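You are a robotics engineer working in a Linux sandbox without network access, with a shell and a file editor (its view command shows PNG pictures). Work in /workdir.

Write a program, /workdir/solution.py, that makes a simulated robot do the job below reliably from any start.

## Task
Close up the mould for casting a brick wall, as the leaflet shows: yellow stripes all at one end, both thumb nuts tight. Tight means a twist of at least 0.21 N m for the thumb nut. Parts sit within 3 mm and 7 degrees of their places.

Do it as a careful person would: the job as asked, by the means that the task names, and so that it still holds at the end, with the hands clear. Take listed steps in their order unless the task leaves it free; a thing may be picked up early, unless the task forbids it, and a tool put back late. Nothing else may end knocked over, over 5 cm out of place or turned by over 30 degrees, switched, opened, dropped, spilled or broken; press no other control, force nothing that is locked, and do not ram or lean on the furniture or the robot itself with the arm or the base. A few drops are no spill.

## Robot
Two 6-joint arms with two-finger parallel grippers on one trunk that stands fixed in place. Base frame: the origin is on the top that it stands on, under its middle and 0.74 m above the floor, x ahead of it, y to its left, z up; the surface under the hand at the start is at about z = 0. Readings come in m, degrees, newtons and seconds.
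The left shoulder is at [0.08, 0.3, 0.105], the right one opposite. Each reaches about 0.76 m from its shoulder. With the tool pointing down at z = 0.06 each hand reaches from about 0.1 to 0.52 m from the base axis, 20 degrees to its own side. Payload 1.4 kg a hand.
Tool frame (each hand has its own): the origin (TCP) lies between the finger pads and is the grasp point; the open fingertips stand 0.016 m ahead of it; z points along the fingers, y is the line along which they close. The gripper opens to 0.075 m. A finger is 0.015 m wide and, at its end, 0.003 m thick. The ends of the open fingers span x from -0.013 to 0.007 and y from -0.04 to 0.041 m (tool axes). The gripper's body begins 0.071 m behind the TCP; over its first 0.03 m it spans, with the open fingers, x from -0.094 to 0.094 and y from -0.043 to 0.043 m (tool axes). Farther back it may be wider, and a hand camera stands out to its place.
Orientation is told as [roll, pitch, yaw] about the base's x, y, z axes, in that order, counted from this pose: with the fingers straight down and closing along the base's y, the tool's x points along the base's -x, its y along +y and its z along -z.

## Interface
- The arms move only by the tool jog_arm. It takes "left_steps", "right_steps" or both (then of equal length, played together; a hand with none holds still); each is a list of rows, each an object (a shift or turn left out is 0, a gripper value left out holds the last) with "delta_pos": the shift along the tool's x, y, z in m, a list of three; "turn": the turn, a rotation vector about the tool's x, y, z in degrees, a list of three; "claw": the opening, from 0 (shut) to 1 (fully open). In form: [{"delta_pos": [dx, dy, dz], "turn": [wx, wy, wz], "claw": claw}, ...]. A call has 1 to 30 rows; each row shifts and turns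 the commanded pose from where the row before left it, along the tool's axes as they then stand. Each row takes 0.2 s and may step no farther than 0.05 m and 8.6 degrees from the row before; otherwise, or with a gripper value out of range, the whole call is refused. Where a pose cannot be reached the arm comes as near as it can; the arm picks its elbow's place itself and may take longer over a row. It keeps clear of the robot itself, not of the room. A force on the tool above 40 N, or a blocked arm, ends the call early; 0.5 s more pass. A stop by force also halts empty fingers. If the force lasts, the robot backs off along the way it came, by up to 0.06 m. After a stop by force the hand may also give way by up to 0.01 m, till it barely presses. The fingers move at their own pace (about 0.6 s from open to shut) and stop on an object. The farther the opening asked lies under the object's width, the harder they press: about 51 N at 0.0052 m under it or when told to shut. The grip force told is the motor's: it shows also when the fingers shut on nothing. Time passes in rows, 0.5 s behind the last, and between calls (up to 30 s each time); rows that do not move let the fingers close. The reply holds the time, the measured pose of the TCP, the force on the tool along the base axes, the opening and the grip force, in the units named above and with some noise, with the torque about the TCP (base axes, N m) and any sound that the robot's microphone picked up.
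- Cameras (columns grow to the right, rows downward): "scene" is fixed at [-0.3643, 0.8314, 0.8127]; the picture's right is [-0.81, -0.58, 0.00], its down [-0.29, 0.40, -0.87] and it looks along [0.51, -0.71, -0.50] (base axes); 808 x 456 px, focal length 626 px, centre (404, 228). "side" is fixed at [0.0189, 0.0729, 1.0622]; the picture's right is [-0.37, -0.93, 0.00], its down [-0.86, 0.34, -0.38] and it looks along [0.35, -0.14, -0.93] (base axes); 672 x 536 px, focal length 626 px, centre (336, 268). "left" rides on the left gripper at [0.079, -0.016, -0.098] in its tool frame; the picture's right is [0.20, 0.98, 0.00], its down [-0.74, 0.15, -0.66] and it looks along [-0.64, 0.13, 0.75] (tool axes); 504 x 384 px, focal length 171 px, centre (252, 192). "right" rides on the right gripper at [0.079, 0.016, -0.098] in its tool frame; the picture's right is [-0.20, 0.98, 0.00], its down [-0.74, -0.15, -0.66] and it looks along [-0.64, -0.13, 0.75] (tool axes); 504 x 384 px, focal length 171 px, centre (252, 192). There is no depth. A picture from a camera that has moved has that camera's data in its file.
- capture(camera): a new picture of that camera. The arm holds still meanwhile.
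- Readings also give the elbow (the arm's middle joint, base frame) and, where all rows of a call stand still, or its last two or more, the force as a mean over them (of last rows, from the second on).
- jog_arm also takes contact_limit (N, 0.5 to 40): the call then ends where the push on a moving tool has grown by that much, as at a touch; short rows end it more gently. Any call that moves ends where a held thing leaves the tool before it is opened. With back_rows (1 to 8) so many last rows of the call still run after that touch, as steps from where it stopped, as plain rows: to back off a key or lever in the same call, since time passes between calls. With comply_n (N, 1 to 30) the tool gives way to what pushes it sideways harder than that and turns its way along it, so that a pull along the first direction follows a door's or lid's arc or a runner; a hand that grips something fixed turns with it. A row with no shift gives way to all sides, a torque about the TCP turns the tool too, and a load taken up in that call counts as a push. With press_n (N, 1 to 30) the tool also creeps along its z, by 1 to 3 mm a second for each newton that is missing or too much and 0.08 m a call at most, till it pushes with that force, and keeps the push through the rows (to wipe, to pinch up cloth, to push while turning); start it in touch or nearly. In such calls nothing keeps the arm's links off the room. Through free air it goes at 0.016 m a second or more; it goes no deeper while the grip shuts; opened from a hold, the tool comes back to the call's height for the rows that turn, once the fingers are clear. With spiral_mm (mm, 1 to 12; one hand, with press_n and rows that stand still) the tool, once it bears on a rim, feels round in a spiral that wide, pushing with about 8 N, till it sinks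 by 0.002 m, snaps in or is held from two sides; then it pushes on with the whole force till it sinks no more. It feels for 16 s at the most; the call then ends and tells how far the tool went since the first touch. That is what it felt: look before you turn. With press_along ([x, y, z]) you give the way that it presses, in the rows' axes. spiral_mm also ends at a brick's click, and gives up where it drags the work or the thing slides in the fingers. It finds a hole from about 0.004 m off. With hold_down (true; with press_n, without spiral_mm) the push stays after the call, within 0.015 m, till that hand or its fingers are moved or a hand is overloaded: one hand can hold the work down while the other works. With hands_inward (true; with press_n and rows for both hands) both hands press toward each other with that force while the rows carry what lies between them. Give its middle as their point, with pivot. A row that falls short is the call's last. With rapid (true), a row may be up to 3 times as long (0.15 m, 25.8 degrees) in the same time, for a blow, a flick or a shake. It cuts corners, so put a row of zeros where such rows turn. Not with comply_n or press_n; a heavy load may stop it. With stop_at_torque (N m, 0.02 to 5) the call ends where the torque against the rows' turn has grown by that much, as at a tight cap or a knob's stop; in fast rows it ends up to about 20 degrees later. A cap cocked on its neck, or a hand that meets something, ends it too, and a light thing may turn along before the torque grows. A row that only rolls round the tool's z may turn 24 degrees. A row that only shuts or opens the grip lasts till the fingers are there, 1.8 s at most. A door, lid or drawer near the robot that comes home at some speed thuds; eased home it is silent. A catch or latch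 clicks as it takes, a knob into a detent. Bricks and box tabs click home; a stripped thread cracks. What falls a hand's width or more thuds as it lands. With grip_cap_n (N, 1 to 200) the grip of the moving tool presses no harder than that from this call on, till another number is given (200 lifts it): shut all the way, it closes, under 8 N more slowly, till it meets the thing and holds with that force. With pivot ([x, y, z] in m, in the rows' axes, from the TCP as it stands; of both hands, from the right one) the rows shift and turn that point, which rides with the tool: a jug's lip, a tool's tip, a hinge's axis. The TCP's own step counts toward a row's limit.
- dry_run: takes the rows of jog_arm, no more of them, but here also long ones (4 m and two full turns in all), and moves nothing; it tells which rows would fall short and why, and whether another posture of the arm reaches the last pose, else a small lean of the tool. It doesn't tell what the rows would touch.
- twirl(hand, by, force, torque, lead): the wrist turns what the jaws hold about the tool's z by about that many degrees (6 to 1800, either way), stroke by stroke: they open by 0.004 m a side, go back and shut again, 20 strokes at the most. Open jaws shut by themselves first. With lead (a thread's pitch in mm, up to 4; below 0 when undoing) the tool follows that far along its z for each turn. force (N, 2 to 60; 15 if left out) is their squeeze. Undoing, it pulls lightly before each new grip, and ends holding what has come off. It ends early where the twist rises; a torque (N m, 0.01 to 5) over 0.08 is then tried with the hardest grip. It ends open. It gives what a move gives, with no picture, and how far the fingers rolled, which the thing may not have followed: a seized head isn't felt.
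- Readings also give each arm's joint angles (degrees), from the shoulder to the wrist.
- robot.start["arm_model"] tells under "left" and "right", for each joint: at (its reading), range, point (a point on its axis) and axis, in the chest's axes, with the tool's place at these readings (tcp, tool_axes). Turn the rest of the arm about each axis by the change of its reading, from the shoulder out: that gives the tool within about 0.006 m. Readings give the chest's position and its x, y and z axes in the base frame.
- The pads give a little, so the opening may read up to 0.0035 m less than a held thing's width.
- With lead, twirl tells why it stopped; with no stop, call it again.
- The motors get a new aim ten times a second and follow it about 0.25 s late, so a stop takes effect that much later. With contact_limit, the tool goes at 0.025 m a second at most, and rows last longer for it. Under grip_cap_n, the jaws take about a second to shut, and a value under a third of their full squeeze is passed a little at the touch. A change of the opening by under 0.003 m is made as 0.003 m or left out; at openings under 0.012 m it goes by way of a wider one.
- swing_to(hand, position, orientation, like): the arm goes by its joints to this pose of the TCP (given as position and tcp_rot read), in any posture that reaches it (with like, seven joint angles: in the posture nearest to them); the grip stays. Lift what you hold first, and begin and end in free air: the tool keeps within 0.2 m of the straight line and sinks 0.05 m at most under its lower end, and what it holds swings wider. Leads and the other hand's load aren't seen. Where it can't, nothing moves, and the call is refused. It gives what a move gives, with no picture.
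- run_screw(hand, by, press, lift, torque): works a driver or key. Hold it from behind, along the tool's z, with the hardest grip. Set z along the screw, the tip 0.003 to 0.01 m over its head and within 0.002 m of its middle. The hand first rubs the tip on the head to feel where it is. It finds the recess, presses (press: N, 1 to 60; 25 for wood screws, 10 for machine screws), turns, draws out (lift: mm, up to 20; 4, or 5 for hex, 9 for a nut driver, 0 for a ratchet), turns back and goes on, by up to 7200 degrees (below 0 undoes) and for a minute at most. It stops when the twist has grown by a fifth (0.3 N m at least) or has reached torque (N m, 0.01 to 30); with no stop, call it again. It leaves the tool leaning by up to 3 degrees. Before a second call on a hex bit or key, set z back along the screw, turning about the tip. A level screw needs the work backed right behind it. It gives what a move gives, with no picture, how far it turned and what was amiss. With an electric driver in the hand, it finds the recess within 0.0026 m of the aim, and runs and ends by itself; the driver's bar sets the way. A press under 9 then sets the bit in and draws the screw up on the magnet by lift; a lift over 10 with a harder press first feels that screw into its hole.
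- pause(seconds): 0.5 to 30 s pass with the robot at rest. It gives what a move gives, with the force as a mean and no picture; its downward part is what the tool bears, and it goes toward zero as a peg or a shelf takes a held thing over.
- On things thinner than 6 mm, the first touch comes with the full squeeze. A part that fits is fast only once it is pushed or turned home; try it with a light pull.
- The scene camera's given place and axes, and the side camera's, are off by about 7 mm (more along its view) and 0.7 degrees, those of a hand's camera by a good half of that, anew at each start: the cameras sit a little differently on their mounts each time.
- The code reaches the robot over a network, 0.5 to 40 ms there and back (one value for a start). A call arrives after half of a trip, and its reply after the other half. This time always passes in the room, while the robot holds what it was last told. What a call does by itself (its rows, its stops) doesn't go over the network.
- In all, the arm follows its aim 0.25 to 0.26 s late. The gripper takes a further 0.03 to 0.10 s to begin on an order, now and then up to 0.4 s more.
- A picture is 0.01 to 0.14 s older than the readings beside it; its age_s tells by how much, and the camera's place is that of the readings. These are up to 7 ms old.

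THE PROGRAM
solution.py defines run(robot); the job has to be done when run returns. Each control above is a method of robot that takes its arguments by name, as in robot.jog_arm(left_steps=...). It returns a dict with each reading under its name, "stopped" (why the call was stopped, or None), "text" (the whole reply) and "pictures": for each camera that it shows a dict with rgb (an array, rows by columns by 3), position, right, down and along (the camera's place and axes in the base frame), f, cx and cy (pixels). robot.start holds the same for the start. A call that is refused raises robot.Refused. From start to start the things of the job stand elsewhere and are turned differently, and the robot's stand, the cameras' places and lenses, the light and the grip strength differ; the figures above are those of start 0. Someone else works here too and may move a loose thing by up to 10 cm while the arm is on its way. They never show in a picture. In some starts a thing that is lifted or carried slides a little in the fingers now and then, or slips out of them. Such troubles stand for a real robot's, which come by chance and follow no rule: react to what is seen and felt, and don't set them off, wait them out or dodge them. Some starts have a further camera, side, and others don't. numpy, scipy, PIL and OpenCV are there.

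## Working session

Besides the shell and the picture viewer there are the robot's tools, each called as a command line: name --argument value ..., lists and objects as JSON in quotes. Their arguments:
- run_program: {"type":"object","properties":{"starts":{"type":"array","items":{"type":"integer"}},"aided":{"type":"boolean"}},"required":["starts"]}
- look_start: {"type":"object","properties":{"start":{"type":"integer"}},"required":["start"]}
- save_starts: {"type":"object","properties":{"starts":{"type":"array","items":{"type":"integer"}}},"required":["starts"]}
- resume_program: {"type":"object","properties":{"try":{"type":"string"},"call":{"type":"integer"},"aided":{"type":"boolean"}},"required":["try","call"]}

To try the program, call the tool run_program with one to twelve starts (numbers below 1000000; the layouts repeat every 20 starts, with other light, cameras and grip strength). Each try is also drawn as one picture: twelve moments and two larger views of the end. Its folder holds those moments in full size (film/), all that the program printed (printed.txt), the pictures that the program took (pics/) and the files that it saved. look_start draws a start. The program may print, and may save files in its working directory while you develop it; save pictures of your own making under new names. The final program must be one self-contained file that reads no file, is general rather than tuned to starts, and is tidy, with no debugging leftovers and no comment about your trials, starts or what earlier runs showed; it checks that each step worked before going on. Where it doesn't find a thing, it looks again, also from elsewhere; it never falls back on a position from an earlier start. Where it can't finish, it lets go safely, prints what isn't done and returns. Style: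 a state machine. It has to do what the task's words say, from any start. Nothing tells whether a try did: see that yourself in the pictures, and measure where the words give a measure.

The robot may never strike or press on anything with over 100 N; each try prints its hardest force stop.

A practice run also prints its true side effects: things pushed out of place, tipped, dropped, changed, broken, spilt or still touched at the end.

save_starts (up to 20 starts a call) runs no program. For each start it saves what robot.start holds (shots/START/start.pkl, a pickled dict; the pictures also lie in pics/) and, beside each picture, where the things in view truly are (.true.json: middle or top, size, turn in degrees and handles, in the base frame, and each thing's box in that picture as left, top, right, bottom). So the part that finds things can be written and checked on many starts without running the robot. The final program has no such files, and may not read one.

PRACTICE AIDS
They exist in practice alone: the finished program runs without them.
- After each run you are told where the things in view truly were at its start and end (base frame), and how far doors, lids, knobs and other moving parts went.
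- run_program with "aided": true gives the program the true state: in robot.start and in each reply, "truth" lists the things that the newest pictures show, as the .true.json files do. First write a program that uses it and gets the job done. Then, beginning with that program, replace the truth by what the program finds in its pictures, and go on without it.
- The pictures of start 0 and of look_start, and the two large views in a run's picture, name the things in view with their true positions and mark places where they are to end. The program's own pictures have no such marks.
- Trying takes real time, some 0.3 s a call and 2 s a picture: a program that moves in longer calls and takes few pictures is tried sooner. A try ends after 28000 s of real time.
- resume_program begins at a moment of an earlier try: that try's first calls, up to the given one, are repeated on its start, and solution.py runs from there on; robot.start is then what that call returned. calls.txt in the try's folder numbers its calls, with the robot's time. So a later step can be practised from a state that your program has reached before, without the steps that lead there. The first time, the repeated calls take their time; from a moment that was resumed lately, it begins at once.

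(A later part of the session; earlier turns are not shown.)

```bash
cd /workdir && cat src/j_job*
```

```text
from i_moves import *


# ---------------------------------------------------------------------------
# The job as a state machine: each state does one thing and returns the next.
# ---------------------------------------------------------------------------

# How far a thing may have shifted and turned unseen.
JUST_GRIPPED = np.r_[2 * MM, 0.5 * MM, 0.01 * MM, 1e-4, 1e-4, 0.5 * DEG]
IN_HAND = np.r_[0.4 * MM, 0.3 * MM, 0.3 * MM, 0.2 * DEG, 0.3 * DEG, 0.2 * DEG]
SLID = np.r_[0.5 * MM, 0.3 * MM, 1.5 * MM, 0.2 * DEG, 0.5 * DEG, 0.2 * DEG]
SWUNG = np.r_[2 * MM, 0.4 * MM, 2 * MM, 0.3 * DEG, 2.5 * DEG, 0.3 * DEG]
NUDGED = np.r_[MM, MM, 1e-5, 1e-4, 1e-4, 0.35 * DEG]
ON_STUD = np.r_[0.3 * MM, 0.3 * MM, 0.5 * MM, 1e-4, 1e-4, 1e-4]

SOFT_GRIP, FULL_GRIP = 18, 200
# Twists as they are read, which includes the friction in the joints.
TIGHT, SNUG = 0.21, 0.3
SURELY_TIGHT, WELL_TIGHT = TIGHT + 0.15, TIGHT + 0.27


def level_frame(tool):
    """An upright frame at the tool, with its y axis along the closing line of the fingers."""
    return flat(*tool[:2, 3], np.arctan2(-tool[0, 1], tool[1, 1]), tool[2, 3])


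class Job:
    def __init__(self, robot):
        self.robot, self.place = robot, Workplace(robot)
        self.seats = leaflet_seats()
        self.seat, self.arm = self.seats[0], self.place.right
        self.move = self.shove = self.stroke = self.turning = self.last_seen = None

    @property
    def stack(self):
        return self.place.of_kind(BASE) + [seat.part for seat in self.seats if seat.part]

    @property
    def loose(self):
        return [thing for thing in self.place.besides(*self.stack) if thing.kind in KINDS]

    @property
    def next_seats(self):
        """The empty seats of the leaflet's first unfinished step."""
        empty = [seat for seat in self.seats if not seat.part]
        return [seat for seat in empty if seat.step == empty[0].step]

    def seat_pose(self, seat, height=0.0):
        return self.place.of_kind(seat.on)[0].pose @ seat.place @ shift(z=height)

    def offset(self, thing, seat=None):
        """Where a thing is in its seat's frame."""
        end = self.seat_pose(seat or self.seat)
        return step_of(inverse(end) @ nearest_alike(thing.kind, thing.pose, end))

    def fill(self, seat, part):
        """Count the part as placed if it sits in the seat."""
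        offset = self.offset(part, seat)
        if norm(offset[:2]) < seat.play and -2.5 * MM < offset[2] < seat.thread + 2 * MM and norm(offset[3:]) < 5 * DEG:
            seat.part, part.askew = part, False
            part.pose = self.seat_pose(seat, offset[2] * (part.kind is NUT)) @ flat(*offset[:2], offset[5])

    def lose(self, thing):
        self.place.things, self.last_seen = self.place.besides(thing), thing.middle
        for seat in (seat for seat in self.seats if seat.part is thing):
            seat.part = None
        if thing.kind is NUT:
            self.turning = None

    def go(self, tool):
        joints = self.arm.joints_at(tool)
        if self.arm.room(joints) < 0 or not any(self.place.travel(self.arm, joints) for _ in range(2)):
            raise Trouble(f"the {self.arm.side} arm found no free way")

    def back_away(self):
        """Draw the hand back out of what is round it, as far as the arm reaches; with a load, straight up if it can."""
        arm = self.arm
        goals = backed_off(arm.pose, np.array([[1], [0.7], [0.4]]) * BACK_OFF)
        if arm.held:
            raised = shift(z=np.array([[0.5], [1]]) * BACK_OFF) @ arm.pose
            if np.isfinite(stance_costs(arm, raised, arm.width, self.place.obstacles(arm))[0]):
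                goals = raised[-1]
        goals = goals[arm.room(arm.joints_at(goals)) > 0]
        if len(goals):
            arm.slide(goals[0], 0.008)

    def see_stack(self, view, others):
        """Follow small shifts of what has been built so far."""
        firm = [thing for thing in self.stack if thing.kind is not NUT]
        nuts, before = [thing for thing in self.stack if thing.kind is NUT], firm[0].pose
        found, expected = fit([view], firm, others + nuts, before, NUDGED)
        for nut in nuts:
            nut.pose = firm[0].pose @ inverse(before) @ nut.pose
        if expected > 60 and found < 0.5:
            self.place.mould_lost = True
            note(view, "lost", firm, f"{found:.2f}", expected, truth(self, firm[0]))  # dbg
            raise Trouble("the mould is not where it was")
        self.seen = found  # dbg

    def check_round(self, views):
        """Take a closer look at each part that could have moved and that the pictures do not show in its place."""
        place = self.place
        plugged = [seat.part for seat in self.seats if seat.part and seat.plugged]
        for thing in place.review(views, self.loose + plugged):
            self.lose(thing)
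            if place.confirm(thing):
                place.things.append(thing)

    def note_seated(self):
        for seat in self.next_seats:
            for part in self.loose:
                if part.kind is seat.kind and not seat.part and self.place.of_kind(BASE):
                    self.fill(seat, part)

    # Deciding what to do.

    def choose(self):
        """Go on with the first thing on the leaflet that is not done."""
        place = self.place
        self.note_seated()
        if self.turning is None and all(seat.part for seat in self.seats if seat.kind is NUT):
            one, other = (seat for seat in self.seats if seat.kind is NUT)
            self.turning = [(one, self.start_nut), (other, self.run_down), (one, self.run_down),
                            (one, self.snug), (other, self.snug), (one, self.tighten)]
        self.seat = self.turning[0][0] if self.turning else [*self.next_seats, self.seat][0]
        self.seat.tries += 1
        if self.seat.tries > MOST_TRIES:
            return self.park
        if not place.things:
            return self.calibrate
        wanted = {seat.kind for seat in self.next_seats}
        if BASE in place.missing() or place.missing() and self.last_seen is not None:
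            return self.search
        if self.turning:
            return self.reach_nut
        if not wanted:
            return self.inspect
        return self.plan if wanted & {part.kind for part in self.loose} else self.search

    def plan(self):
        """Decide on the next part, and on how to bring it. One that has fallen on the mould comes first."""
        place = self.place
        parts = sorted(self.loose, key=lambda part: norm(part.middle - place.right.shoulder))
        pairs = [(seat, part) for seat in self.next_seats for part in parts if part.kind is seat.kind]
        fallen = [(seat, part) for seat, part in pairs if floor_under(self.stack, part.middle) > 0]
        pairs = sorted(fallen, key=lambda pair: norm(self.offset(*pair[::-1])[:2])) or pairs
        for seat, part in pairs:
            end = self.seat_pose(seat)
            self.move = Planner(place, part, 0.5 * max(seat.tries - 4, 0)).plan(end, hover_height(seat, end))
            print("==", seat.kind.name, self.move.arm.side, round(self.move.cost, 1), "lean", round(180 - tilt_of(self.move.grasp.pose) / DEG), "" if self.move.spot is None else "relay")  # dbg
            if np.isfinite(self.move.cost):
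                self.seat, self.arm = seat, self.move.arm
                return self.approach
        self.shove = Planner(place, part).best_shove()
        if self.shove:
            self.arm = self.shove.arm
            return self.push_out
        self.lose(part)
        raise Trouble(f"no hand can bring the {part.kind.name}")

    # Finding out where things are.

    def calibrate(self):
        place = self.place
        if place.right.mat_colour is None:
            place.find_mat()
        for arm, count in ((place.right, 16), (place.left, 11)):
            if not arm.calibrated:
                self.arm = arm
                place.calibrate(arm, count)
            if not place.right.calibrated:
                raise Trouble("the grid on the mat could not be made out")
        self.arm = place.right
        return self.identify

    def identify(self):
        place = self.place
        views, place.views = [view for view in place.views if view.arm.calibrated], []
        place.things += find_leaflet(views)
        for kind in SEARCH_ORDER:
            place.identify(kind, views)
        place.things += [Thing(RESTS, shift(z=-PLATE.rest) @ plate.pose) for plate in place.of_kind(PLATE)]
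        print("missing", [kind.name for kind in place.missing()])  # dbg
        return self.search if place.missing() else self.choose

    def search(self):
        """Look for what is missing: in its seat, round where it was last seen, then all over the table."""
        place, spot, ruled_out = self.place, self.last_seen, []
        arms = place.arms_for(place.right.shoulder)
        rounds = [(arm, 10, WORK_SPAN) for arm in arms] + [(arms[-1], 8, SIDE_SPAN)]
        if spot is not None:
            arm = place.arms_for(spot)[0]
            rounds[:0] = [(arm, count, span_round(spot, reach)) for count, reach in ((5, 0.12), (7, 0.24))]
            for seat in (seat for seat in self.next_seats if seat.kind in place.missing() and place.of_kind(BASE)):
                guess = Thing(seat.kind, self.seat_pose(seat, seat.thread))
                if norm((guess.middle - spot)[:2]) < 0.02 and place.confirm(guess):
                    place.things.append(guess)
        for arm, count, span in rounds:
            if place.missing():
                views = place.survey(arm, count, span)
                self.check_round(views)
                for kind in sorted(place.missing(), key=lambda kind: kind is not self.seat.kind):
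                    place.recover(kind, views, span, ruled_out)
                print("  searched", span.ravel() * 1000, [kind.name for kind in place.missing()])  # dbg
        self.last_seen = None
        if {BASE, self.seat.kind} & set(place.missing()):
            raise Trouble(f"the {place.missing()[0].name} was not found")
        return self.choose

    def find_mould(self):
        """Find the mould again by its uppermost large part, and move all that sits on it along."""
        place, stack = self.place, self.stack
        top = [thing for thing in stack if thing.kind.large][-1]
        others, span = place.besides(*stack), span_round(top.middle, 0.2)
        views = place.survey(self.arm, 8, span)
        trials = []
        for pose in [top.pose] + [lead.pose for lead, _ in find(views, top.kind, others, 3, span, top.pose[2, 3])]:
            group = [Thing(thing.kind, pose @ inverse(top.pose) @ thing.pose) for thing in stack]
            trials.append((fit(nearest_views(views, pose[:3, 3], others, 5), group, others, pose, ON_TABLE)[0], group))
        found, group = max(trials, key=lambda trial: trial[0])
        print("  mould", [round(trial[0], 2) for trial in trials], truth(self, group[0]))  # dbg
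        if found < 0.55:
            raise Trouble("the mould was not found")
        for thing, moved in zip(stack, group):
            thing.pose = moved.pose
        place.mould_lost = False
        return self.lay_aside if self.arm.held else self.choose

    # Taking a part.

    def push_out(self):
        """With shut fingers, ease a part that lies too close to something into the open."""
        place, shove, arm = self.place, self.shove, self.arm
        print("== shove", shove.part.kind.name, arm.side, shove.way * 1000, round(180 - tilt_of(shove.start) / DEG), truth(self, shove.part))  # dbg
        place.rest(place.other(arm))
        arm.set_fingers(0)
        self.go(backed_off(shove.start))
        place.look(arm)
        self.lose(shove.part)
        for goal in (shove.start, shift(*shove.way) @ shove.start):
            if all(arm.slide(goal, 0.005, contact_limit=12) for _ in range(2)):
                raise Trouble(f"the {shove.part.kind.name} could not be pushed all the way")
            print("  shoved", (arm.pose - shove.start)[:3, 3] * 1000, arm.force)  # dbg
        self.last_seen += shove.way / 2
        self.back_away()
        return self.choose

    def approach(self):
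        """Bring the open hand over the part, and see that it and its neighbours are still there."""
        place, move, arm, part = self.place, self.move, self.arm, self.move.part
        place.rest(place.other(arm))
        arm.set_fingers(move.grasp.opening(move.gap))
        self.go(backed_off(move.taking))
        view, before, first_try = place.look(arm), part.pose, self.seat.tries < 3
        found, _ = slide_to_edges([view], part, place.besides(part))
        note(view, "approach", [part], f"{found:.2f} {merit(evidence([view], part, place.besides(part)))[0]:.2f}", (part.pose - before)[:3, 3] * 1000, truth(self, part))  # dbg
        near = [thing for thing in self.loose if norm(thing.middle - part.middle) < 0.12 + thing.kind.radius]
        gone = place.review([view], [thing for thing in near if thing is not part and first_try])
        if found < (0.7 if part.kind.large else 0.45) * (1 if first_try else 0.75):
            gone.append(part)
        for thing in gone:
            self.lose(thing)
        if gone:
            raise Trouble(f"the {gone[-1].kind.name} is not where it was")
        move.taking = part.pose @ inverse(before) @ move.taking
        return self.grip

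    def grip(self):
        move, arm, part = self.move, self.arm, self.move.part
        miss = np.inf
        for _ in range(3):
            touched = arm.slide(move.taking, 0.006, contact_limit=12)
            before, miss = miss, norm((arm.pose - move.taking)[:3, 3])
            if miss < 2.5 * MM or touched and before - miss < 3 * MM:
                break
        print("  at grasp", step_of(inverse(move.taking) @ arm.pose) * MD, arm.force)  # dbg
        if miss < 4.5 * MM:
            arm.set_fingers(0, grip_cap_n=SOFT_GRIP if part.kind.soft else FULL_GRIP)
        if miss >= 4.5 * MM or not -4.5 * MM < arm.width - move.grasp.width < 2 * MM:
            self.lose(part)
            arm.set_fingers(move.grasp.opening(move.gap))
            raise Trouble(f"the fingers missed the {part.kind.name}")
        return self.lift

    def lift(self):
        """See how the part sits between the pads, which have centred it and turned it square; then raise it."""
        place, grasp, arm, part = self.place, self.move.grasp, self.arm, self.move.part
        view = place.look(arm)
        before = part.middle  # dbg
        planned = nearest_alike(part.kind, part.pose, arm.pose @ inverse(grasp.pose)) @ grasp.pose
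        slip = motion(step_of(inverse(arm.pose) @ planned) * [1, 0, 1, 0, 1, 0])
        squash = np.diag([1, min((arm.width + 0.3 * MM) / grasp.width, 1) if part.kind.soft else 1, 1, 1])
        load = Thing(part.kind, arm.pose @ slip @ inverse(grasp.pose) @ squash)
        place.things.remove(part)
        fit([view], [load], place.things, level_frame(arm.pose), SWUNG if part.askew else JUST_GRIPPED)
        gripped = inverse(arm.pose) @ load.pose @ inverse(squash)
        arm.held = Hold(part.kind, gripped, gripped, squash, arm.width)
        note(view, "grip", [load], f"w{arm.width * 1000:.1f}", (load.middle - before) * 1000, arm.held.pose[:3, 3] * 1000)  # dbg
        self.back_away()
        return self.carry if self.move.spot is None else self.put_down

    # Bringing it to its seat.

    def aim_for(self, height):
        """The tool's pose that holds the load upright at a height over its seat."""
        held, pose = self.arm.held, self.seat_pose(self.seat, height) @ shift(*self.seat.bias)
        return nearest_alike(held.kind, pose, self.move.leaving @ held.pose) @ inverse(held.pose)

    @property
    def is_home(self):
        return self.offset(self.arm.load)[2] < self.seat.thread + 2 * MM

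    def see_load(self, view):
        """See how the load sits in the hand; it may have slid down between the pads, and a long one may have swung."""
        arm, held, others = self.arm, self.arm.held, self.place.things
        start, frame, large = arm.pose @ held.gripped, level_frame(arm.pose), held.kind.large
        load = Thing(held.kind, start @ held.squash)
        found, expected = fit([view], [load], others, arm.pose, IN_HAND)
        needed = max(0.7, found + 0.18)
        for drop, pitch in itertools.product((3, 5.5, 8), (-8, -4, 0, 4, 8) if large else (0,)):
            if needed < 0.97:
                change = frame @ shift(z=-drop * MM) @ turn(1, pitch * DEG) @ inverse(frame)
                trial = Thing(held.kind, change @ start @ held.squash)
                share, shown = fit([view], [trial], others, frame, SWUNG if large else SLID, (4,) * large + FIT_SCALES)
                share *= np.sqrt(min(shown / (expected + 1e-6), 1))
                if share > needed:
                    print("  slid", round(found, 2), round(share, 2), (trial.middle - load.middle) * 1000)  # dbg
                    load, needed = trial, share
                    found = share  # dbg
                    held.gripped = inverse(arm.pose) @ load.pose @ inverse(held.squash)
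        held.pose = inverse(arm.pose) @ load.pose @ inverse(held.squash)
        self.found = found  # dbg

    def sight(self):
        """Look at the load over its seat."""
        view = self.place.look(self.arm)
        arm, before = self.arm, self.stack[0].pose  # dbg
        self.see_load(view)
        self.see_stack(view, [self.arm.load])
        seen, found = self.seen, self.found  # dbg
        change = step_of(arm.held.pose @ inverse(arm.held.gripped))  # dbg
        note(view, "sight", [arm.load, *self.stack], f"{seen:.2f} {found:.2f}", (self.stack[0].pose - before)[:2, 3] * 1000, change * MD, self.offset(arm.load) * MD, truth(self, arm.load))  # dbg

    def carry(self):
        self.go(self.aim_for(hover_height(self.seat, self.seat_pose(self.seat))))
        return self.align

    def align(self):
        arm, seat = self.arm, self.seat
        self.sight()
        for _ in range(2):
            arm.slide(self.aim_for(seat.depth + 3 * MM), 0.004)
            self.sight()
            offset = self.offset(arm.load)
            if norm(offset[:2]) + abs(offset[5]) * seat.kind.size[0] / 2 < 0.7 * MM:
                break
        return self.engage

    def feel_round(self, width):
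        """Press the load down lightly in a spiral; true if it was felt to sink."""
        arm = self.arm
        ending = arm.play([arm.aim] * 3, press_n=5, spiral_mm=width, press_along=(-arm.pose[2, :3]).tolist())
        print("  spiral", self.offset(arm.load) * MD, arm.force)  # dbg
        return "sank" in (ending or "")

    def engage(self):
        """Lower the load into the mouth of its guide, feeling for it if it bears on the rim."""
        arm, mouth = self.arm, self.seat.depth - 1.5 * MM
        arm.slide(self.aim_for(self.seat.depth - 4 * MM), 0.002, pressing=True)
        print("  first", self.offset(arm.load) * MD, arm.force)  # dbg
        before = self.offset(arm.load)[2]
        if before > mouth:
            sank = self.feel_round(4)
            if self.offset(arm.load)[2] > max(mouth, before - 3 * MM, 9 * MM * sank):
                self.sight()  # dbg
                raise Trouble(f"the {self.seat.kind.name} did not go in")
        return self.sink

    def sink(self):
        """Lower the load down its guide, feeling round once if it catches on the way."""
        arm, seat, felt = self.arm, self.seat, False
        for _ in range(10):
            before = self.offset(arm.load)[2]
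            if before < seat.thread + 0.5 * MM:
                break
            arm.slide(self.aim_for(max(before - 6 * MM, seat.thread - 1.5 * MM)), 0.002, pressing=True)
            print("  down", self.offset(arm.load) * MD, arm.force)  # dbg
            if before - self.offset(arm.load)[2] < 1.5 * MM:
                if felt or self.is_home:
                    break
                felt = True
                self.feel_round(2)
        self.sight()  # dbg
        if self.offset(arm.load)[2] > seat.thread + 5 * MM:
            raise Trouble(f"the {seat.kind.name} has jammed")
        return self.release

    def let_go(self, pose):
        arm, part = self.arm, self.move.part
        arm.slide(arm.pose)
        arm.held, part.pose, part.askew = None, pose, False
        self.place.things.append(part)
        arm.set_fingers(self.move.grasp.opening(LEAVING_GAP))
        self.back_away()

    def release(self):
        """Let go and see that the part sits in its place."""
        arm, part, seat = self.arm, self.move.part, self.seat
        went_home = self.is_home
        self.let_go(nearest_alike(seat.kind, self.seat_pose(seat, seat.thread), arm.load.pose))
        self.lose(part)
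        view = self.place.look(arm)
        self.see_stack(view, [part])
        part.pose = nearest_alike(seat.kind, self.seat_pose(seat, seat.thread), part.pose)
        found, _ = fit([view], [part], self.stack, part.pose, NUDGED)
        note(view, "released", [part, *self.stack], f"{found:.2f}", self.offset(part) * MD, truth(self, part))  # dbg
        if went_home and found > (0.8 if part.kind.large else 0.4):
            self.fill(seat, part)
            seat.bias = np.clip(seat.bias - self.offset(part)[:2] / 2, -1.5 * MM, 1.5 * MM) * (not seat.part)
        if not seat.part:
            raise Trouble(f"the {seat.kind.name} may not sit in its place")
        self.place.things.append(part)
        self.last_seen = None
        return self.choose

    def lay_aside(self):
        Planner(self.place, self.move.part).lay_aside(self.move)
        return self.put_down

    def put_down(self):
        """Set the load down on the table, to take it afresh."""
        arm, move = self.arm, self.move
        rest = nearest_alike(move.part.kind, move.spot, move.leaving @ arm.held.pose)
        self.go(backed_off(rest @ inverse(arm.held.pose)))
        self.see_load(self.place.look(arm))
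        arm.slide(shift(z=8 * MM) @ rest @ inverse(arm.held.pose), 0.004)
        arm.slide(shift(z=-1.5 * MM) @ rest @ inverse(arm.held.pose), 0.003, contact_limit=10)
        self.let_go(shift(*(arm.load.pose - rest)[:2, 3]) @ rest)
        if tilt_of(rest) > 2 * DEG:
            self.lose(move.part)
        return self.choose

    def lower(self):
        """Lower the load onto whatever lies under it, and let go."""
        arm = self.arm
        arm.slide(shift(z=-arm.load.foot[2]) @ arm.pose, 0.005, contact_limit=10)
        self.let_go(arm.load.pose)
        self.lose(self.move.part)
        return self.choose

    # Turning the thumb nuts.

    def see_nut(self):
        """How far the nut is above its seat."""
        seat, nut = self.seat, self.seat.part
        view = self.place.look(self.arm)
        self.see_stack(view, [])
        seen = self.seen  # dbg
        trials = []
        for height in (self.offset(nut)[2], *spaced(0, THREAD, 2 * MM)):
            trial = Thing(NUT, self.seat_pose(seat, height))
            trials.append((fit([view], [trial], self.place.besides(nut), trial.pose, ON_STUD)[0], trial.pose))
            if trials[0][0] > 0.7:
                break
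        found, nut.pose = max(trials, key=lambda trial: trial[0])
        note(view, "nut", [nut, *self.stack], f"{seen:.2f} {found:.2f}", self.offset(nut)[:3] * 1000, truth(self, nut))  # dbg
        if found < 0.45:
            self.lose(nut)
            raise Trouble("the thumb nut is not on its stud")
        return self.offset(nut)[2]

    def hand_at_nut(self, angle):
        return self.seat.part.pose @ turn(2, -angle) @ self.stroke.start

    def reach_nut(self):
        place, nut = self.place, self.seat.part
        nut.pose = self.seat_pose(self.seat, self.offset(nut)[2])
        self.stroke = longest_stroke(place, nut)
        if not self.stroke:
            raise Trouble("no hand can turn the thumb nut")
        self.arm = arm = self.stroke.arm
        print("==", self.turning[0][1].__name__, arm.side, round(self.stroke.sweep / DEG), "lean", round(180 - tilt_of(self.stroke.start) / DEG))  # dbg
        place.rest(place.other(arm))
        arm.set_fingers(NUT_OPENING)
        self.go(backed_off(self.hand_at_nut(0)))
        self.see_nut()
        arm.slide(self.hand_at_nut(0), 0.008)
        return self.turning[0][1]

    def grip_nut(self):
        arm = self.arm
        arm.slide(self.hand_at_nut(0), 0.005)
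        arm.set_fingers(0, grip_cap_n=FULL_GRIP)
        if not 0.025 < arm.width < 0.032:
            raise Trouble("the fingers missed the thumb nut")

    def end_stroke(self, angle):
        """Open the fingers after a stroke of up to this angle, and return how far it went."""
        arm, nut = self.arm, self.seat.part
        turned = wrap(yaw_of(self.hand_at_nut(angle / 2)) - yaw_of(arm.pose)) + angle / 2
        print("  turn", round(angle / DEG), round(turned / DEG), (arm.pose - self.hand_at_nut(turned))[:3, 3] * 1000, arm.force)  # dbg
        arm.slide(arm.pose)
        arm.set_fingers(NUT_OPENING)
        nut.pose = shift(z=-PITCH * turned / (2 * np.pi)) @ nut.pose
        return turned

    def turn_nut(self, angle, pace):
        """One stroke and the way back. True if the nut's resistance ended it."""
        arm = self.arm
        self.grip_nut()
        angles = angle * eased(int(angle / pace) + 2)
        poses = shift(z=-PITCH * angles / (2 * np.pi)) @ self.hand_at_nut(angles)
        stopped = arm.play(arm.told_pose(poses), rapid=bool(pace > 8 * DEG), stop_at_torque=SNUG)
        turned = self.end_stroke(angle)
        arm.play(arm.told_pose(self.hand_at_nut(turned * (1 - eased(int(abs(turned) / (20 * DEG)) + 2)))), rapid=True)
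        return bool(stopped)

    def start_nut(self):
        """Screw the nut half way down, so that it stays on if the other one tips the plate."""
        return self.run_down(THREAD / 2)

    def run_down(self, gap=0.3 * MM):
        """Screw the nut down to just over its collar, so that it does not tip the plate."""
        for _ in range(int(3 * THREAD / PITCH * np.pi / self.stroke.sweep) + 3):
            height = self.see_nut()
            angle = min((height - gap) / PITCH * 2 * np.pi, self.stroke.sweep)
            if angle < 60 * DEG or self.turn_nut(angle, 14 * DEG) and height < 2 * MM:
                return self.leave_nut
        raise Trouble("the thumb nut does not go down")

    def snug(self):
        for _ in range(int(4 * np.pi / self.stroke.sweep) + 2):
            height = self.see_nut()
            if self.turn_nut(self.stroke.sweep, 5 * DEG) and height < 2.5 * MM:
                return self.tighten
        raise Trouble("the thumb nut does not come to bear")

    def tighten(self):
        """Wind the nut on in small steps, measuring the twist at rest, till it is well over what counts as tight."""
        arm, twist = self.arm, 0
        self.turning[0] = self.seat, self.snug
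        self.see_nut()
        self.grip_nut()
        log = []  # dbg
        for angle in np.arange(2.5 * DEG, min(self.stroke.sweep, 75 * DEG), 2.5 * DEG):
            stopped = arm.play([arm.told_pose(self.hand_at_nut(angle))] * 2, pressing=True)
            twist = max(twist, arm.torque[2])
            log.append("%.2f" % arm.torque[2])  # dbg
            if stopped or twist > WELL_TIGHT or norm((arm.pose - self.hand_at_nut(angle))[:2, 3]) > 5 * MM:
                break
        print("  prove", *log)  # dbg
        self.end_stroke(angle)
        self.seat.windings += 1
        if twist < (WELL_TIGHT if self.seat.windings < 4 else SURELY_TIGHT):
            raise Trouble("the thumb nut is not tight yet")
        return self.leave_nut

    def leave_nut(self):
        self.back_away()
        self.turning.pop(0)
        return self.choose

    # Ending, and going on after a trouble.

    def inspect(self):
        """Look the finished mould over; a part that has come out is fetched again."""
        self.check_round(self.place.close_views(self.place.of_kind(PLATE)[0], 3, 0.07))
        self.note_seated()
        return self.choose if self.next_seats else self.park

    def park(self):
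        for arm in self.place.arms:
            self.place.rest(arm)
        return self.report

    def report(self):
        undone = [f"step {seat.step}, {seat.kind.name} not placed" for seat in self.seats if not seat.part]
        if self.turning != []:
            undone.append("thumb nuts not tight")
        print(f"Not done: {'; '.join(undone)}." if undone else "The mould is closed up and both thumb nuts are tight.")

    def recover(self):
        """Get the hand clear. A load is tried once more, then laid down to be taken afresh."""
        arm, move = self.arm, self.move
        if not arm.held and arm.claw == 0:
            arm.set_fingers(arm.width + 0.014)
        self.back_away()
        if self.place.mould_lost and self.seat.tries < MOST_TRIES:
            return self.find_mould
        if not arm.held:
            return self.choose
        move.failures += 1
        if move.failures == 1 and move.spot is None:
            return self.carry
        return self.lay_aside if move.failures < 5 else self.lower

    def work(self, state):
        """Run the states. A refused call, or a fit or reach with no solution, is a trouble like any other."""
        while state:
            checkpoint(self, state)  # dbg
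            try:
                state = state()
            except (Trouble, self.robot.Refused, ValueError) as trouble:
                print(f"Trouble: {trouble}.")
                if isinstance(trouble, Dropped):
                    self.lose(self.arm.load)
                    self.arm.held = None
                self.seat.tries += 1
                state = self.recover if self.seat.tries < MOST_TRIES + 8 else self.report


def run(robot):
    job = Job(robot)
    job.work(job.calibrate)
```

```bash
cd /workdir && cat src/h_workplace.py src/i_moves.py
```

```text
from g_grasps import *


# ---------------------------------------------------------------------------
# The workplace: both arms, what is known to lie where, and looking round.
# ---------------------------------------------------------------------------

# Close to the shoulder, where nothing stands in the way: heading, lean, roll and side lean in degrees.
FIRST_LOOKS = ((0, 25, 0, 0), (-8, 30, 35, 0), (10, 15, -25, 10), (25, 30, -45, 0), (35, 20, 10, -10), (15, 38, 0, 0))
ENOUGH_SIGHTINGS = 4
SEARCH_ORDER = (LOWER, UPPER, PLATE, RACK, BASE, CUP, DOOR, VENT, NUT, RISER, COLLAR, WINDOW)


def table_spots(span, gap):
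    x, y = (spaced(low, high, gap) for low, high in span.T)
    return np.stack(np.broadcast_arrays(x[:, None], y, 0), -1).reshape(-1, 3)


def span_round(spot, reach):
    """A square of table round the spot that keeps off the neighbour's things."""
    span = SIDE_SPAN if spot[1] > WORK_SPAN[1, 1] and spot[0] < SIDE_SPAN[1, 0] else WORK_SPAN
    return np.clip(spot[:2] + np.array([[-reach], [reach]]), *span)


def sure_merit(kind):
    return 1.05 if kind.large and kind is not RACK else 0.8


class Workplace:
    def __init__(self, robot):
        self.left, self.right = self.arms = Arm(robot, "left"), Arm(robot, "right")
        self.home = self.right.reading
        self.random = np.random.default_rng(0)
        self.things = []
        self.views = []
        self.mould_lost = False
        self.berth = 0.02

    @property
    def stand(self):
        """The place of the robot's base, from where the right hand truly was at the start."""
        arm = self.right
        hand = arm.frames(arm.true_joints(joints_for(arm.side, self.home), arm.errors))[-1]
        return shift(*(hand - self.home)[:2, 3])

    def other(self, arm):
        return self.left if arm is self.right else self.right

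    def of_kind(self, kind):
        return [thing for thing in self.things if thing.kind is kind]

    def missing(self):
        return [kind for kind in SEARCH_ORDER if kind in KINDS and len(self.of_kind(kind)) < kind.count]

    def besides(self, *things):
        return [thing for thing in self.things if thing not in things]

    def obstacles(self, arm, ignore=(), other_joints=None):
        other = self.other(arm)
        joints = other.joints if other_joints is None else other_joints
        tip = np.r_[other.frames(joints)[-1][:3, 3], 0.025]
        balls = np.vstack([other.beads(joints, other.width)[2 * len(FINGER_BEADS)::2], tip]) + [0, 0, 0, self.berth]
        found = [column(x, y, z - radius, z + radius, radius) for x, y, z, radius in balls]
        found += [obstacle for thing in self.besides(*ignore) for obstacle in obstacles_of(thing)]
        if not self.of_kind(LEAFLET):
            found.append(ANY_LEAFLET)
        if self.mould_lost or not self.of_kind(BASE):
            found.append(ANY_PART)
        return ROOM + robot_stand(self.stand, 0.074, 0.012) + found

    def travel(self, arm, goal):
        """Move the arm to these joint angles by a free way; false if there is none.

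        Where the robot balks, the arm goes back to the last corner and from then on gives the other a wider berth.
        """
        way = free_way(arm, goal, self.obstacles(arm), self.random)
        if way is None or arm.follow(way):
            return way is not None
        detours = norm(way[:-1] - arm.joints) + norm(way[1:] - arm.joints) - norm(np.diff(way, axis=0))
        arm.follow([arm.joints, way[detours.argmin()]])
        self.berth = min(self.berth + 0.01, 0.06)
        return False

    def look(self, arm):
        view, other = arm.look(), self.other(arm)
        view.add_robot(np.vstack([moved_beads(arm.frames(arm.joints)[1], UPPER_ARM_BEADS),
                                  moved_beads(self.stand, STAND_BEADS),
                                  other.beads(other.joints, other.width)[2 * len(FINGER_BEADS):]]))
        if not arm.calibrated:
            self.views.append(view)
        return view

    def near_shoulder(self, arm, heading, out, height, *angles):
        spot = arm.shoulder * [1, 1, 0] + [out * np.cos(heading), out * np.sin(heading), height]
        return arm.joints_at(hand_poses(arm, spot, *angles))

    def rest_joints(self, arm):
        return self.near_shoulder(arm, (15 if arm is self.left else 0) * DEG, 0.18, 0.165, 10 * DEG)

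    def rest(self, arm):
        goal = self.rest_joints(arm)
        if norm(arm.joints - goal) > 6 * DEG and not any(self.travel(arm, goal) for _ in range(3)):
            raise Trouble(f"the {arm.side} arm found no free way back")

    def find_mat(self):
        """Draw both hands in, then find where the robot stands by the mat."""
        arm = self.right
        for each in self.arms:
            each.follow([each.joints, self.rest_joints(each)])
            each.set_fingers(0.015)
        for out in (0.26, 0.29, 0.23):
            for heading, *angles in np.array(FIRST_LOOKS) * DEG:
                arm.follow([arm.joints, self.near_shoulder(arm, heading, out, 0.17, *angles)])
                self.look(arm)
                if arm.sightings:
                    arm.calibrate()
            if len(arm.sightings) >= ENOUGH_SIGHTINGS:
                return self.settle(arm)
        raise Trouble("the work mat was not found")

    def settle(self, arm):
        """Calibrate the arm and bring its pictures into line with the grid and the border of the mat."""
        arm.calibrate()
        views = [view for view in self.views if view.arm is arm]
        arm.mat_colour = np.median([view.mat_colour for view in views if view.mat_colour is not None], 0)
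        for view in views:
            view.pose = arm.camera_at(view.told, arm.errors)
            view.mat_colour = arm.mat_colour if view.mat_colour is None else view.mat_colour
        arm.stand = shift(*arm.errors[:2]) @ shift(*mat_offset(views, arm.mat_colour)) @ arm.stand
        arm.errors[:2] = 0
        arm.sightings = []
        for view in views:
            arm.place(view)
        if len(arm.sightings) >= ENOUGH_SIGHTINGS:
            arm.calibrate()
        else:
            arm.calibrated = False
        if not self.left.sightings:
            self.left.stand = self.stand

    def lookouts(self, arm, spots, keep_out):
        """Free postures, how much room each leaves, and how well each shows each spot."""
        postures, obstacles = high_poses(arm, 5000, self.random), self.obstacles(arm) + keep_out
        room = in_batches(lambda some: arm_clearance(arm, some, arm.beads(some, arm.width, arm.held), obstacles),
                          postures)
        postures, room = postures[room > 0.018], room[room > 0.018]
        return postures, room, np.minimum(in_batches(lambda some: sharpness(arm, some, spots), postures), 1.0) ** 2

    def survey(self, arm, count, span=WORK_SPAN, height=0.0, keep_out=ANY_PART, earlier=()):
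        """Look over a part of the table from the postures that show most of what has been seen least."""
        self.rest(self.other(arm))
        spots, views = table_spots(span, np.ptp(span, axis=0).max() / 28) + UP * height, []
        seen = np.zeros(len(spots))
        for view in earlier:
            seen += view.shows(view.project(spots)[0]) * (view.focal * MM / norm(spots - view.eye)) ** 2 / 2
        postures, room, shown = self.lookouts(arm, spots, [keep_out, ANY_LOOSE_PART])
        bearings = unit((arm.frames(postures)[-1] @ arm.mount)[:, :3, 3] - spots.mean(0))
        novelty = np.ones(len(postures))
        on_mat = ((spots[:, :2] > MAT_SPAN[0]) & (spots[:, :2] < MAT_SPAN[1])).all(1) * (not arm.calibrated)
        for number in range(count):
            gain = (1 - np.exp(-2 * shown)) @ (np.exp(-2 * seen) + on_mat * (0.03 if number > 4 else 0.3))
            gain = gain * novelty / (1 + 0.25 * norm((postures - arm.joints) * JOINT_COST))
            gain *= room > (0.018 if len(arm.sightings) > 3 else 0.035)
            for best in np.argsort(-gain)[:8]:
                if gain[best] > 0 and self.travel(arm, postures[best]):
                    views.append(self.look(arm))
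                    if arm.held:
                        views[-1].paint(views[-1].free, arm.load.corners, margin=6)
                    seen += shown[best]
                    novelty[norm(postures - postures[best]) < 30 * DEG] = 0
                    novelty *= np.minimum(0.1 + norm(bearings - bearings[best]) / (0.8 if count < 5 else 0.2), 1)
                    break
            if arm.sightings and not arm.calibrated:
                arm.calibrate()
        return views

    def close_views(self, thing, count, reach=0.012):
        """Pictures of a thing from several sides."""
        room = column(*thing.middle[:2], 0, thing.middle[2] + 0.025, thing.kind.radius + 0.01)
        for arm in self.arms_for(thing.middle):
            views = self.survey(arm, count, span_round(thing.middle, reach), thing.middle[2], room)
            if len(views) > 1:
                return views
        raise Trouble(f"no camera can get a look at the {thing.kind.name}")

    def calibrate(self, arm, count):
        for more in (count, 4, 4, 4, 4):
            self.survey(arm, more, earlier=self.views)
            if len(arm.sightings) >= 7:
                break
        if len(arm.sightings) >= ENOUGH_SIGHTINGS:
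            arm.calibrated = True
            self.settle(arm)

    def arms_for(self, spot):
        """The arms that can be trusted, the handier for the spot first."""
        return sorted((arm for arm in self.arms if arm.calibrated),
                      key=lambda arm: norm(arm.shoulder - spot) + 0.1 * (arm is self.left))

    def identify(self, kind, views):
        """Add the things of this kind, as they were laid out; doubtful ones get a closer look first."""
        for thing, worth in find(views, kind, self.things, 2 + 2 * kind.count, WORK_SPAN, kind.rest)[:3]:
            if len(self.of_kind(kind)) < kind.count and worth > 0.45:
                if worth > sure_merit(kind) or self.confirm(thing, False):
                    self.things.append(thing)

    def recover(self, kind, views, span, ruled_out):
        """Add missing things of this kind, however they have come to lie; ruled_out collects false leads."""
        tried = [lead.middle for lead in ruled_out if lead.kind is kind]
        leads = [thing for thing, worth in find(views, kind, self.things, 7, span)
                 if worth > 0.3 and all(norm(thing.middle - spot) > 0.015 for spot in tried)]
        for thing in leads[:3]:
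            if kind in self.missing():
                ruled_out.append(Thing(kind, thing.pose))
                if self.confirm(thing):
                    self.things.append(thing)

    def confirm(self, thing, may_be_askew=True):
        """Look at a thing closely and correct its pose; true if it is there."""
        kind, others = thing.kind, self.things
        views = self.close_views(thing, 3 + may_be_askew, 0.05 if kind.large else 0.012)
        before = Thing(kind, thing.pose)  # dbg
        best, _ = search(views, kind, [thing.pose, *poses_near(kind, thing.foot, yaw_of(thing.pose))], others, 0.006)
        found, _ = slide_to_edges(views, best, others)
        level = found, merit(evidence(views, best, others))[0]  # dbg
        if may_be_askew and found < 0.85:
            tumbled, share = tumble(views, best, others, self.random)
            if share > found + 0.08:
                best, found = tumbled, share
        thing.pose, thing.askew, worth = best.pose, best.askew, merit(evidence(views, best, others))[0]
        keep(views, "confirm", before, others, thing)  # dbg
        print("  confirm", views[0].path[-7:-4], kind.name, thing.middle * 1000, "%.2f %.2f -> %.2f %.2f" % (*level, found, worth), thing.askew, round(tilt_of(thing.pose) / DEG), truth(self, thing))  # dbg
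        return found > 0.45 + 0.1 * thing.askew and worth > (0.35 if kind is WINDOW else 0.75 * sure_merit(kind))

    def review(self, views, things):
        """Follow small shifts of the things, and return those that are plainly not where they were."""
        gone = []
        for thing in things:
            others, trial = self.besides(thing), Thing(thing.kind, thing.pose)
            close = [view for view in nearest_views(views, thing.middle, others, 3)
                     if norm(view.eye - thing.middle) < 0.3]
            found, expected = slide_to_edges(close, trial, others)
            if found > 0.75 and len(close) > 1:
                thing.pose = trial.pose
            elif expected > 25 and found < (0.6 if thing.kind.large else 0.3):
                print("  gone", thing.kind.name, round(found, 2), round(expected), truth(self, thing))  # dbg
                gone.append(thing)
        return gone
from h_workplace import *


# ---------------------------------------------------------------------------
# The steps of the leaflet, and planning one pick and place.
# ---------------------------------------------------------------------------

THREAD, PITCH = 7 * MM, 1.25 * MM
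MOST_TRIES = 22


@dataclass(eq=False)
class Seat:
    """Where a part belongs on another, how deep it sinks after meeting what guides it, and how far beside to aim."""
    step: int
    kind: Kind
    on: Kind
    place: np.ndarray
    depth: float
    part: Thing = None
    tries: int = 0
    windings: int = 0
    bias: np.ndarray = field(default_factory=lambda: np.zeros(2))

    @property
    def thread(self):
        """How much of that depth has to be screwed."""
        return THREAD if self.kind is NUT else 0.0

    @property
    def play(self):
        """How far sideways its part may be seen; over a shallow recess a little more means that it rides on the rim."""
        return 1.2 * MM if self.depth < 5 * MM and self.tries < MOST_TRIES / 2 else 2.5 * MM

    @property
    def plugged(self):
        """Whether its part is merely stuck into a hole, from where a knock can take it."""
        return self.on is not BASE and not self.kind.large


def leaflet_seats():
    rows = [(2, LOWER, BASE, (0, 0, 9), 3),
            (3, WINDOW, LOWER, (*WINDOWS[0], 5), 7), (3, VENT, LOWER, (*VENT_HOLE, 5), 7),
            (3, WINDOW, LOWER, (*WINDOWS[1], 5), 7), (3, DOOR, LOWER, (*DOORWAY, 5), 7),
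            (4, UPPER, LOWER, (0, 0, 18), 12),
            (5, PLATE, BASE, (0, 0, 43), 37),
            *[(6, COLLAR, BASE, (x, 0, 53), 27) for x in STUDS],
            *[(7, NUT, BASE, (x, 0, 63), 17) for x in STUDS],
            *[(8, RISER, PLATE, (*at, 0.5), 9.5) for at in AIR_HOLES], (8, CUP, PLATE, (*GATE, 0.3), 9.7)]
    return [Seat(step, kind, on, shift(*np.array(at) * MM), depth * MM) for step, kind, on, at, depth in rows]


@dataclass
class Move:
    """Which arm takes which part in which grasp, and where it puts it."""
    cost: float
    arm: Arm
    part: Thing
    grasp: Grasp
    taking: np.ndarray
    leaving: np.ndarray
    spot: np.ndarray = None
    gap: float = TAKING_GAP
    failures: int = 0


@dataclass
class Shove:
    """How shut fingers push a part along the table: the tool's pose behind the part, and its way from there."""
    arm: Arm
    part: Thing
    start: np.ndarray
    way: np.ndarray


def nearest_alike(kind, pose, wanted):
    """Of the poses in which the thing looks as it does in this one, the one least turned from the wanted one."""
    if kind.two_ended and pose[:3, 2] @ wanted[:3, 2] < 0:
        pose = end_over_end(kind, pose)
    relative = inverse(pose) @ wanted
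    yaw = np.arctan2(relative[1, 0] - relative[0, 1], relative[0, 0] + relative[1, 1])
    return pose @ turn(2, yaw - wrap(yaw, kind.period) if kind.period else yaw)


def hover_height(seat, pose):
    return max(seat.depth + (0.016 if seat.kind.large else 0.011), WAY_HEIGHT - pose[2, 3])


class Planner:
    """Plans how to bring one part to a pose: in one grasp, or by way of free spots on the table.

    With some whim it prefers other grasps than last time.
    """

    def __init__(self, place, part, whim=0.0):
        self.place, self.part, self.grasps = place, part, grasps_of(part.kind, tilt_of(part.pose))
        turns = np.array([grasp.pose[:3, :3] for grasp in self.grasps])
        self.apart = np.arccos(np.clip((np.einsum("aij,bij->ab", turns, turns) - 1) / 2, -1, 1))
        self.obstacles = {arm: place.obstacles(arm, [part], place.rest_joints(place.other(arm)))
                          for arm in place.arms_for(part.middle)}
        for grasp in self.grasps:
            grasp.cost += whim * place.random.random()

    def stances(self, pose, gap=TAKING_GAP, **more):
        return {arm: best_stances(arm, self.grasps, Thing(self.part.kind, pose), obstacles, gap, **more)
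                for arm, obstacles in self.obstacles.items()}

    def link(self, taking, leaving, slack=0.0):
        """The best move between two sets of stances. With slack the part may be let go that much tilted."""
        extra = np.where(self.apart < slack, 40 * self.apart ** 2, np.inf)
        np.fill_diagonal(extra, 0)
        moves = []
        for arm in self.obstacles:
            costs = (taking[arm][0] + [grasp.cost for grasp in self.grasps])[:, None] + leaving[arm][0] + extra
            held, left = np.unravel_index(costs.argmin(), costs.shape)
            moves.append(Move(costs[held, left] + 0.3 * (arm is self.place.left), arm, self.part, self.grasps[held],
                              taking[arm][1][held], leaving[arm][1][left]))
        return min(moves, key=lambda move: move.cost)

    def free_poses(self, count):
        """Poses for the part to rest in on the table, the roomiest and handiest first."""
        kind, random = self.part.kind, self.place.random
        ways = np.array([way for way in ways_to_lie(kind) if way[2, 2] > min(self.part.pose[2, 2], 0.9) - 0.5])
        spots = random.uniform(*WORK_SPAN + [[0.05], [-0.05]], (3000, 2))
        poses = flat(*spots.T, random.uniform(-np.pi, np.pi, len(spots))) @ random.choice(ways, len(spots))
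        balls, obstacles = part_beads(kind), self.obstacles[self.place.right]
        room = in_batches(lambda some: clearance(moved_beads(some, balls), obstacles, 0.04, -1), poses)
        reach = np.array([norm(poses[:, :3, 3] - arm.shoulder) for arm in self.place.arms])
        unhandy = np.maximum(np.abs(reach - 0.32) - 0.08, 0)
        from_left, from_right = (norm(self.part.middle - arm.shoulder) for arm in self.place.arms)
        unhandy = unhandy.sum(0) if from_right > 0.45 and from_left < 0.7 else unhandy[1]
        way = norm(poses[:, :3, 3] - self.part.middle)
        order = np.argsort(unhandy - 2 * room + 0.1 * way + 0.05 * random.random(len(room)))
        return poses[order[room[order] > 0.012][:count]]

    def plan(self, end, rise):
        """The move to make first, with the cost of the whole plan."""
        choices = []
        for extra, gap, shallow in ((0, TAKING_GAP, False), (2, LEAVING_GAP, False), (4, LEAVING_GAP, True)):
            taking = self.stances(self.part.pose, gap, shallow=shallow)
            choices.append((extra + min(costs.min() for costs, _ in taking.values()), gap, taking))
            if choices[-1][0] < 5:
                break
        least, gap, taking = min(choices, key=lambda choice: choice[0])
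        kind, leaving = self.part.kind, self.stances(end, LEAVING_GAP, rise=rise)
        for costs, tools in leaving.values():
            costs += 6 * (tilt_of(tools) < 140 * DEG) * (not kind.top_heavy)
            costs += [20 * (abs(grasp.pose[0, 3]) > END_GRASPS[0] - 0.015) for grasp in self.grasps]
        best, stages = self.link(taking, leaving), [(leaving, 0.0, 0.0)]
        for tried, pose in enumerate(self.free_poses(80 if np.isfinite(least) else 0)):
            if best.cost < 7 + 0.3 * tried + 0.02 * tried ** 2:
                break
            there = self.stances(pose)
            slack = 31 * DEG if pose[2, 2] < 0.9 else 16 * DEG * (kind.topples and not kind.top_heavy)
            onward = 3 + min(self.link(there, *stage).cost + rest for *stage, rest in stages)
            stages.append((there, slack, onward))
            first = self.link(taking, there, slack)
            first.cost += onward
            first.spot = first.leaving @ inverse(first.grasp.pose)
            first.spot[2, 3] -= Thing(kind, first.spot).foot[2]
            best = min(best, first, key=lambda move: move.cost)
        best.gap = gap
        return best

    def lay_aside(self, move):
        """Change the move so that it ends on a free spot on the table."""
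        for pose in self.free_poses(80):
            there = Thing(self.part.kind, pose)
            costs, tools = best_stances(move.arm, [move.grasp], there, self.obstacles[move.arm], TAKING_GAP)
            if costs[0] < 4:
                move.spot, move.leaving = pose, tools[0]
                return
        raise Trouble(f"there is no room to lay the {self.part.kind.name} aside")

    def ways_out(self):
        """The free ways along the table for the part, first those after which it is easiest to take."""
        part = self.part
        headings = yaw_of(part.pose) + np.arange(0, 360, 90 if part.kind.large else 22.5) * DEG
        ways = np.vstack([length * turn(2, headings)[:, :3, 0] for length in (0.03, 0.06, 0.1)[:2 + part.kind.large]])
        poses = shift(*np.moveaxis(np.linspace(0, ways, 8), -1, 0)) @ part.pose
        rooms = clearance(moved_beads(poses, part_beads(part.kind)), self.obstacles[self.place.right], 0.04, -1)
        free = rooms.min(0) > min(rooms[0, 0], 4 * MM) - 2 * MM
        efforts = [min(15, *(costs.min() for costs, _ in self.stances(pose).values())) - 60 * room
                   + 20 * min(abs(norm(pose[:3, 3] - arm.shoulder) - 0.32) for arm in self.obstacles)
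                   for pose, room in zip(poses[-1, free], rooms[-1, free])]
        return ways[free][np.argsort(efforts)]

    def best_shove(self):
        """How to push the part out of a place where no hand can take it, or None."""
        part, body = self.part, obstacles_of(self.part)
        angles = np.array(list(itertools.product((-20, 0, 20, 40), range(-120, 121, 30), (-25, 0, 25)))).T * DEG
        heights = part.foot[2] + 2 * MM, part.middle[2] - 2 * MM
        for way in self.ways_out():
            behind = part.middle - np.outer(np.arange(0, part.kind.radius, MM), unit(way))
            rear, shoves = behind[np.min([solid.distance(behind) for solid in body], 0) < MM][-1], []
            for (arm, obstacles), gap, z in itertools.product(self.obstacles.items(), (0.01, 0.017, 0.025), heights):
                spot, run_up = np.r_[rear[:2], z], gap * unit(way)
                tools = above_floor(hand_poses(arm, spot - run_up, *angles) @ shift(z=-FINGERTIP), 0, part.foot[2])
                down = [backed_off(tools, distance) for distance in (0, BACK_OFF / 2, BACK_OFF)]
                along = [shift(*(way + run_up) * share) @ tools for share in (0.25, 0.5, 0.75, 1)]
                costs = (stance_costs(arm, np.array(down), 0, obstacles + body) + (np.pi - tilt_of(tools)) ** 2
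                         + stance_costs(arm, np.array(along + [backed_off(along[-1])]), 0, obstacles) + 50 * (gap + z))
                shoves.append((costs.min(), Shove(arm, part, tools[costs.argmin()], way + run_up - 5 * MM * unit(way))))
            cost, shove = min(shoves, key=lambda choice: choice[0])
            if np.isfinite(cost):
                return shove


NUT_OPENING = 0.046


@dataclass
class Stroke:
    """How a hand turns a nut: its pose in the nut's frame at the start, and how far it can turn from there."""
    arm: Arm
    start: np.ndarray
    sweep: float


def longest_stroke(place, nut):
    """The stroke that turns a nut farthest with an upright hand, or None."""
    gap, best, stroke = 5 * DEG, 0, None
    turns = turn(2, -np.arange(0, 4 * np.pi, gap))
    for arm in place.arms_for(nut.middle):
        obstacles = place.obstacles(arm, [nut], place.rest_joints(place.other(arm)))
        for grasp in (grasp for grasp in grasps_of(NUT) if grasp.cost < 2):
            hands = turns @ grasp.pose
            stops = np.array([nut.pose @ hands, backed_off(nut.pose @ hands)])
            able = stance_costs(arm, stops, NUT_OPENING, obstacles) < 2.5
            edges = np.flatnonzero(np.diff(np.r_[0, able, 0])).reshape(-1, 2)
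            for first, after in edges:
                sweep = min((after - first - 1) * gap, 230 * DEG)
                if sweep / (1 + 3 * grasp.cost) > best:
                    best, stroke = sweep / (1 + 3 * grasp.cost), Stroke(arm, hands[first], sweep)
    return stroke
```

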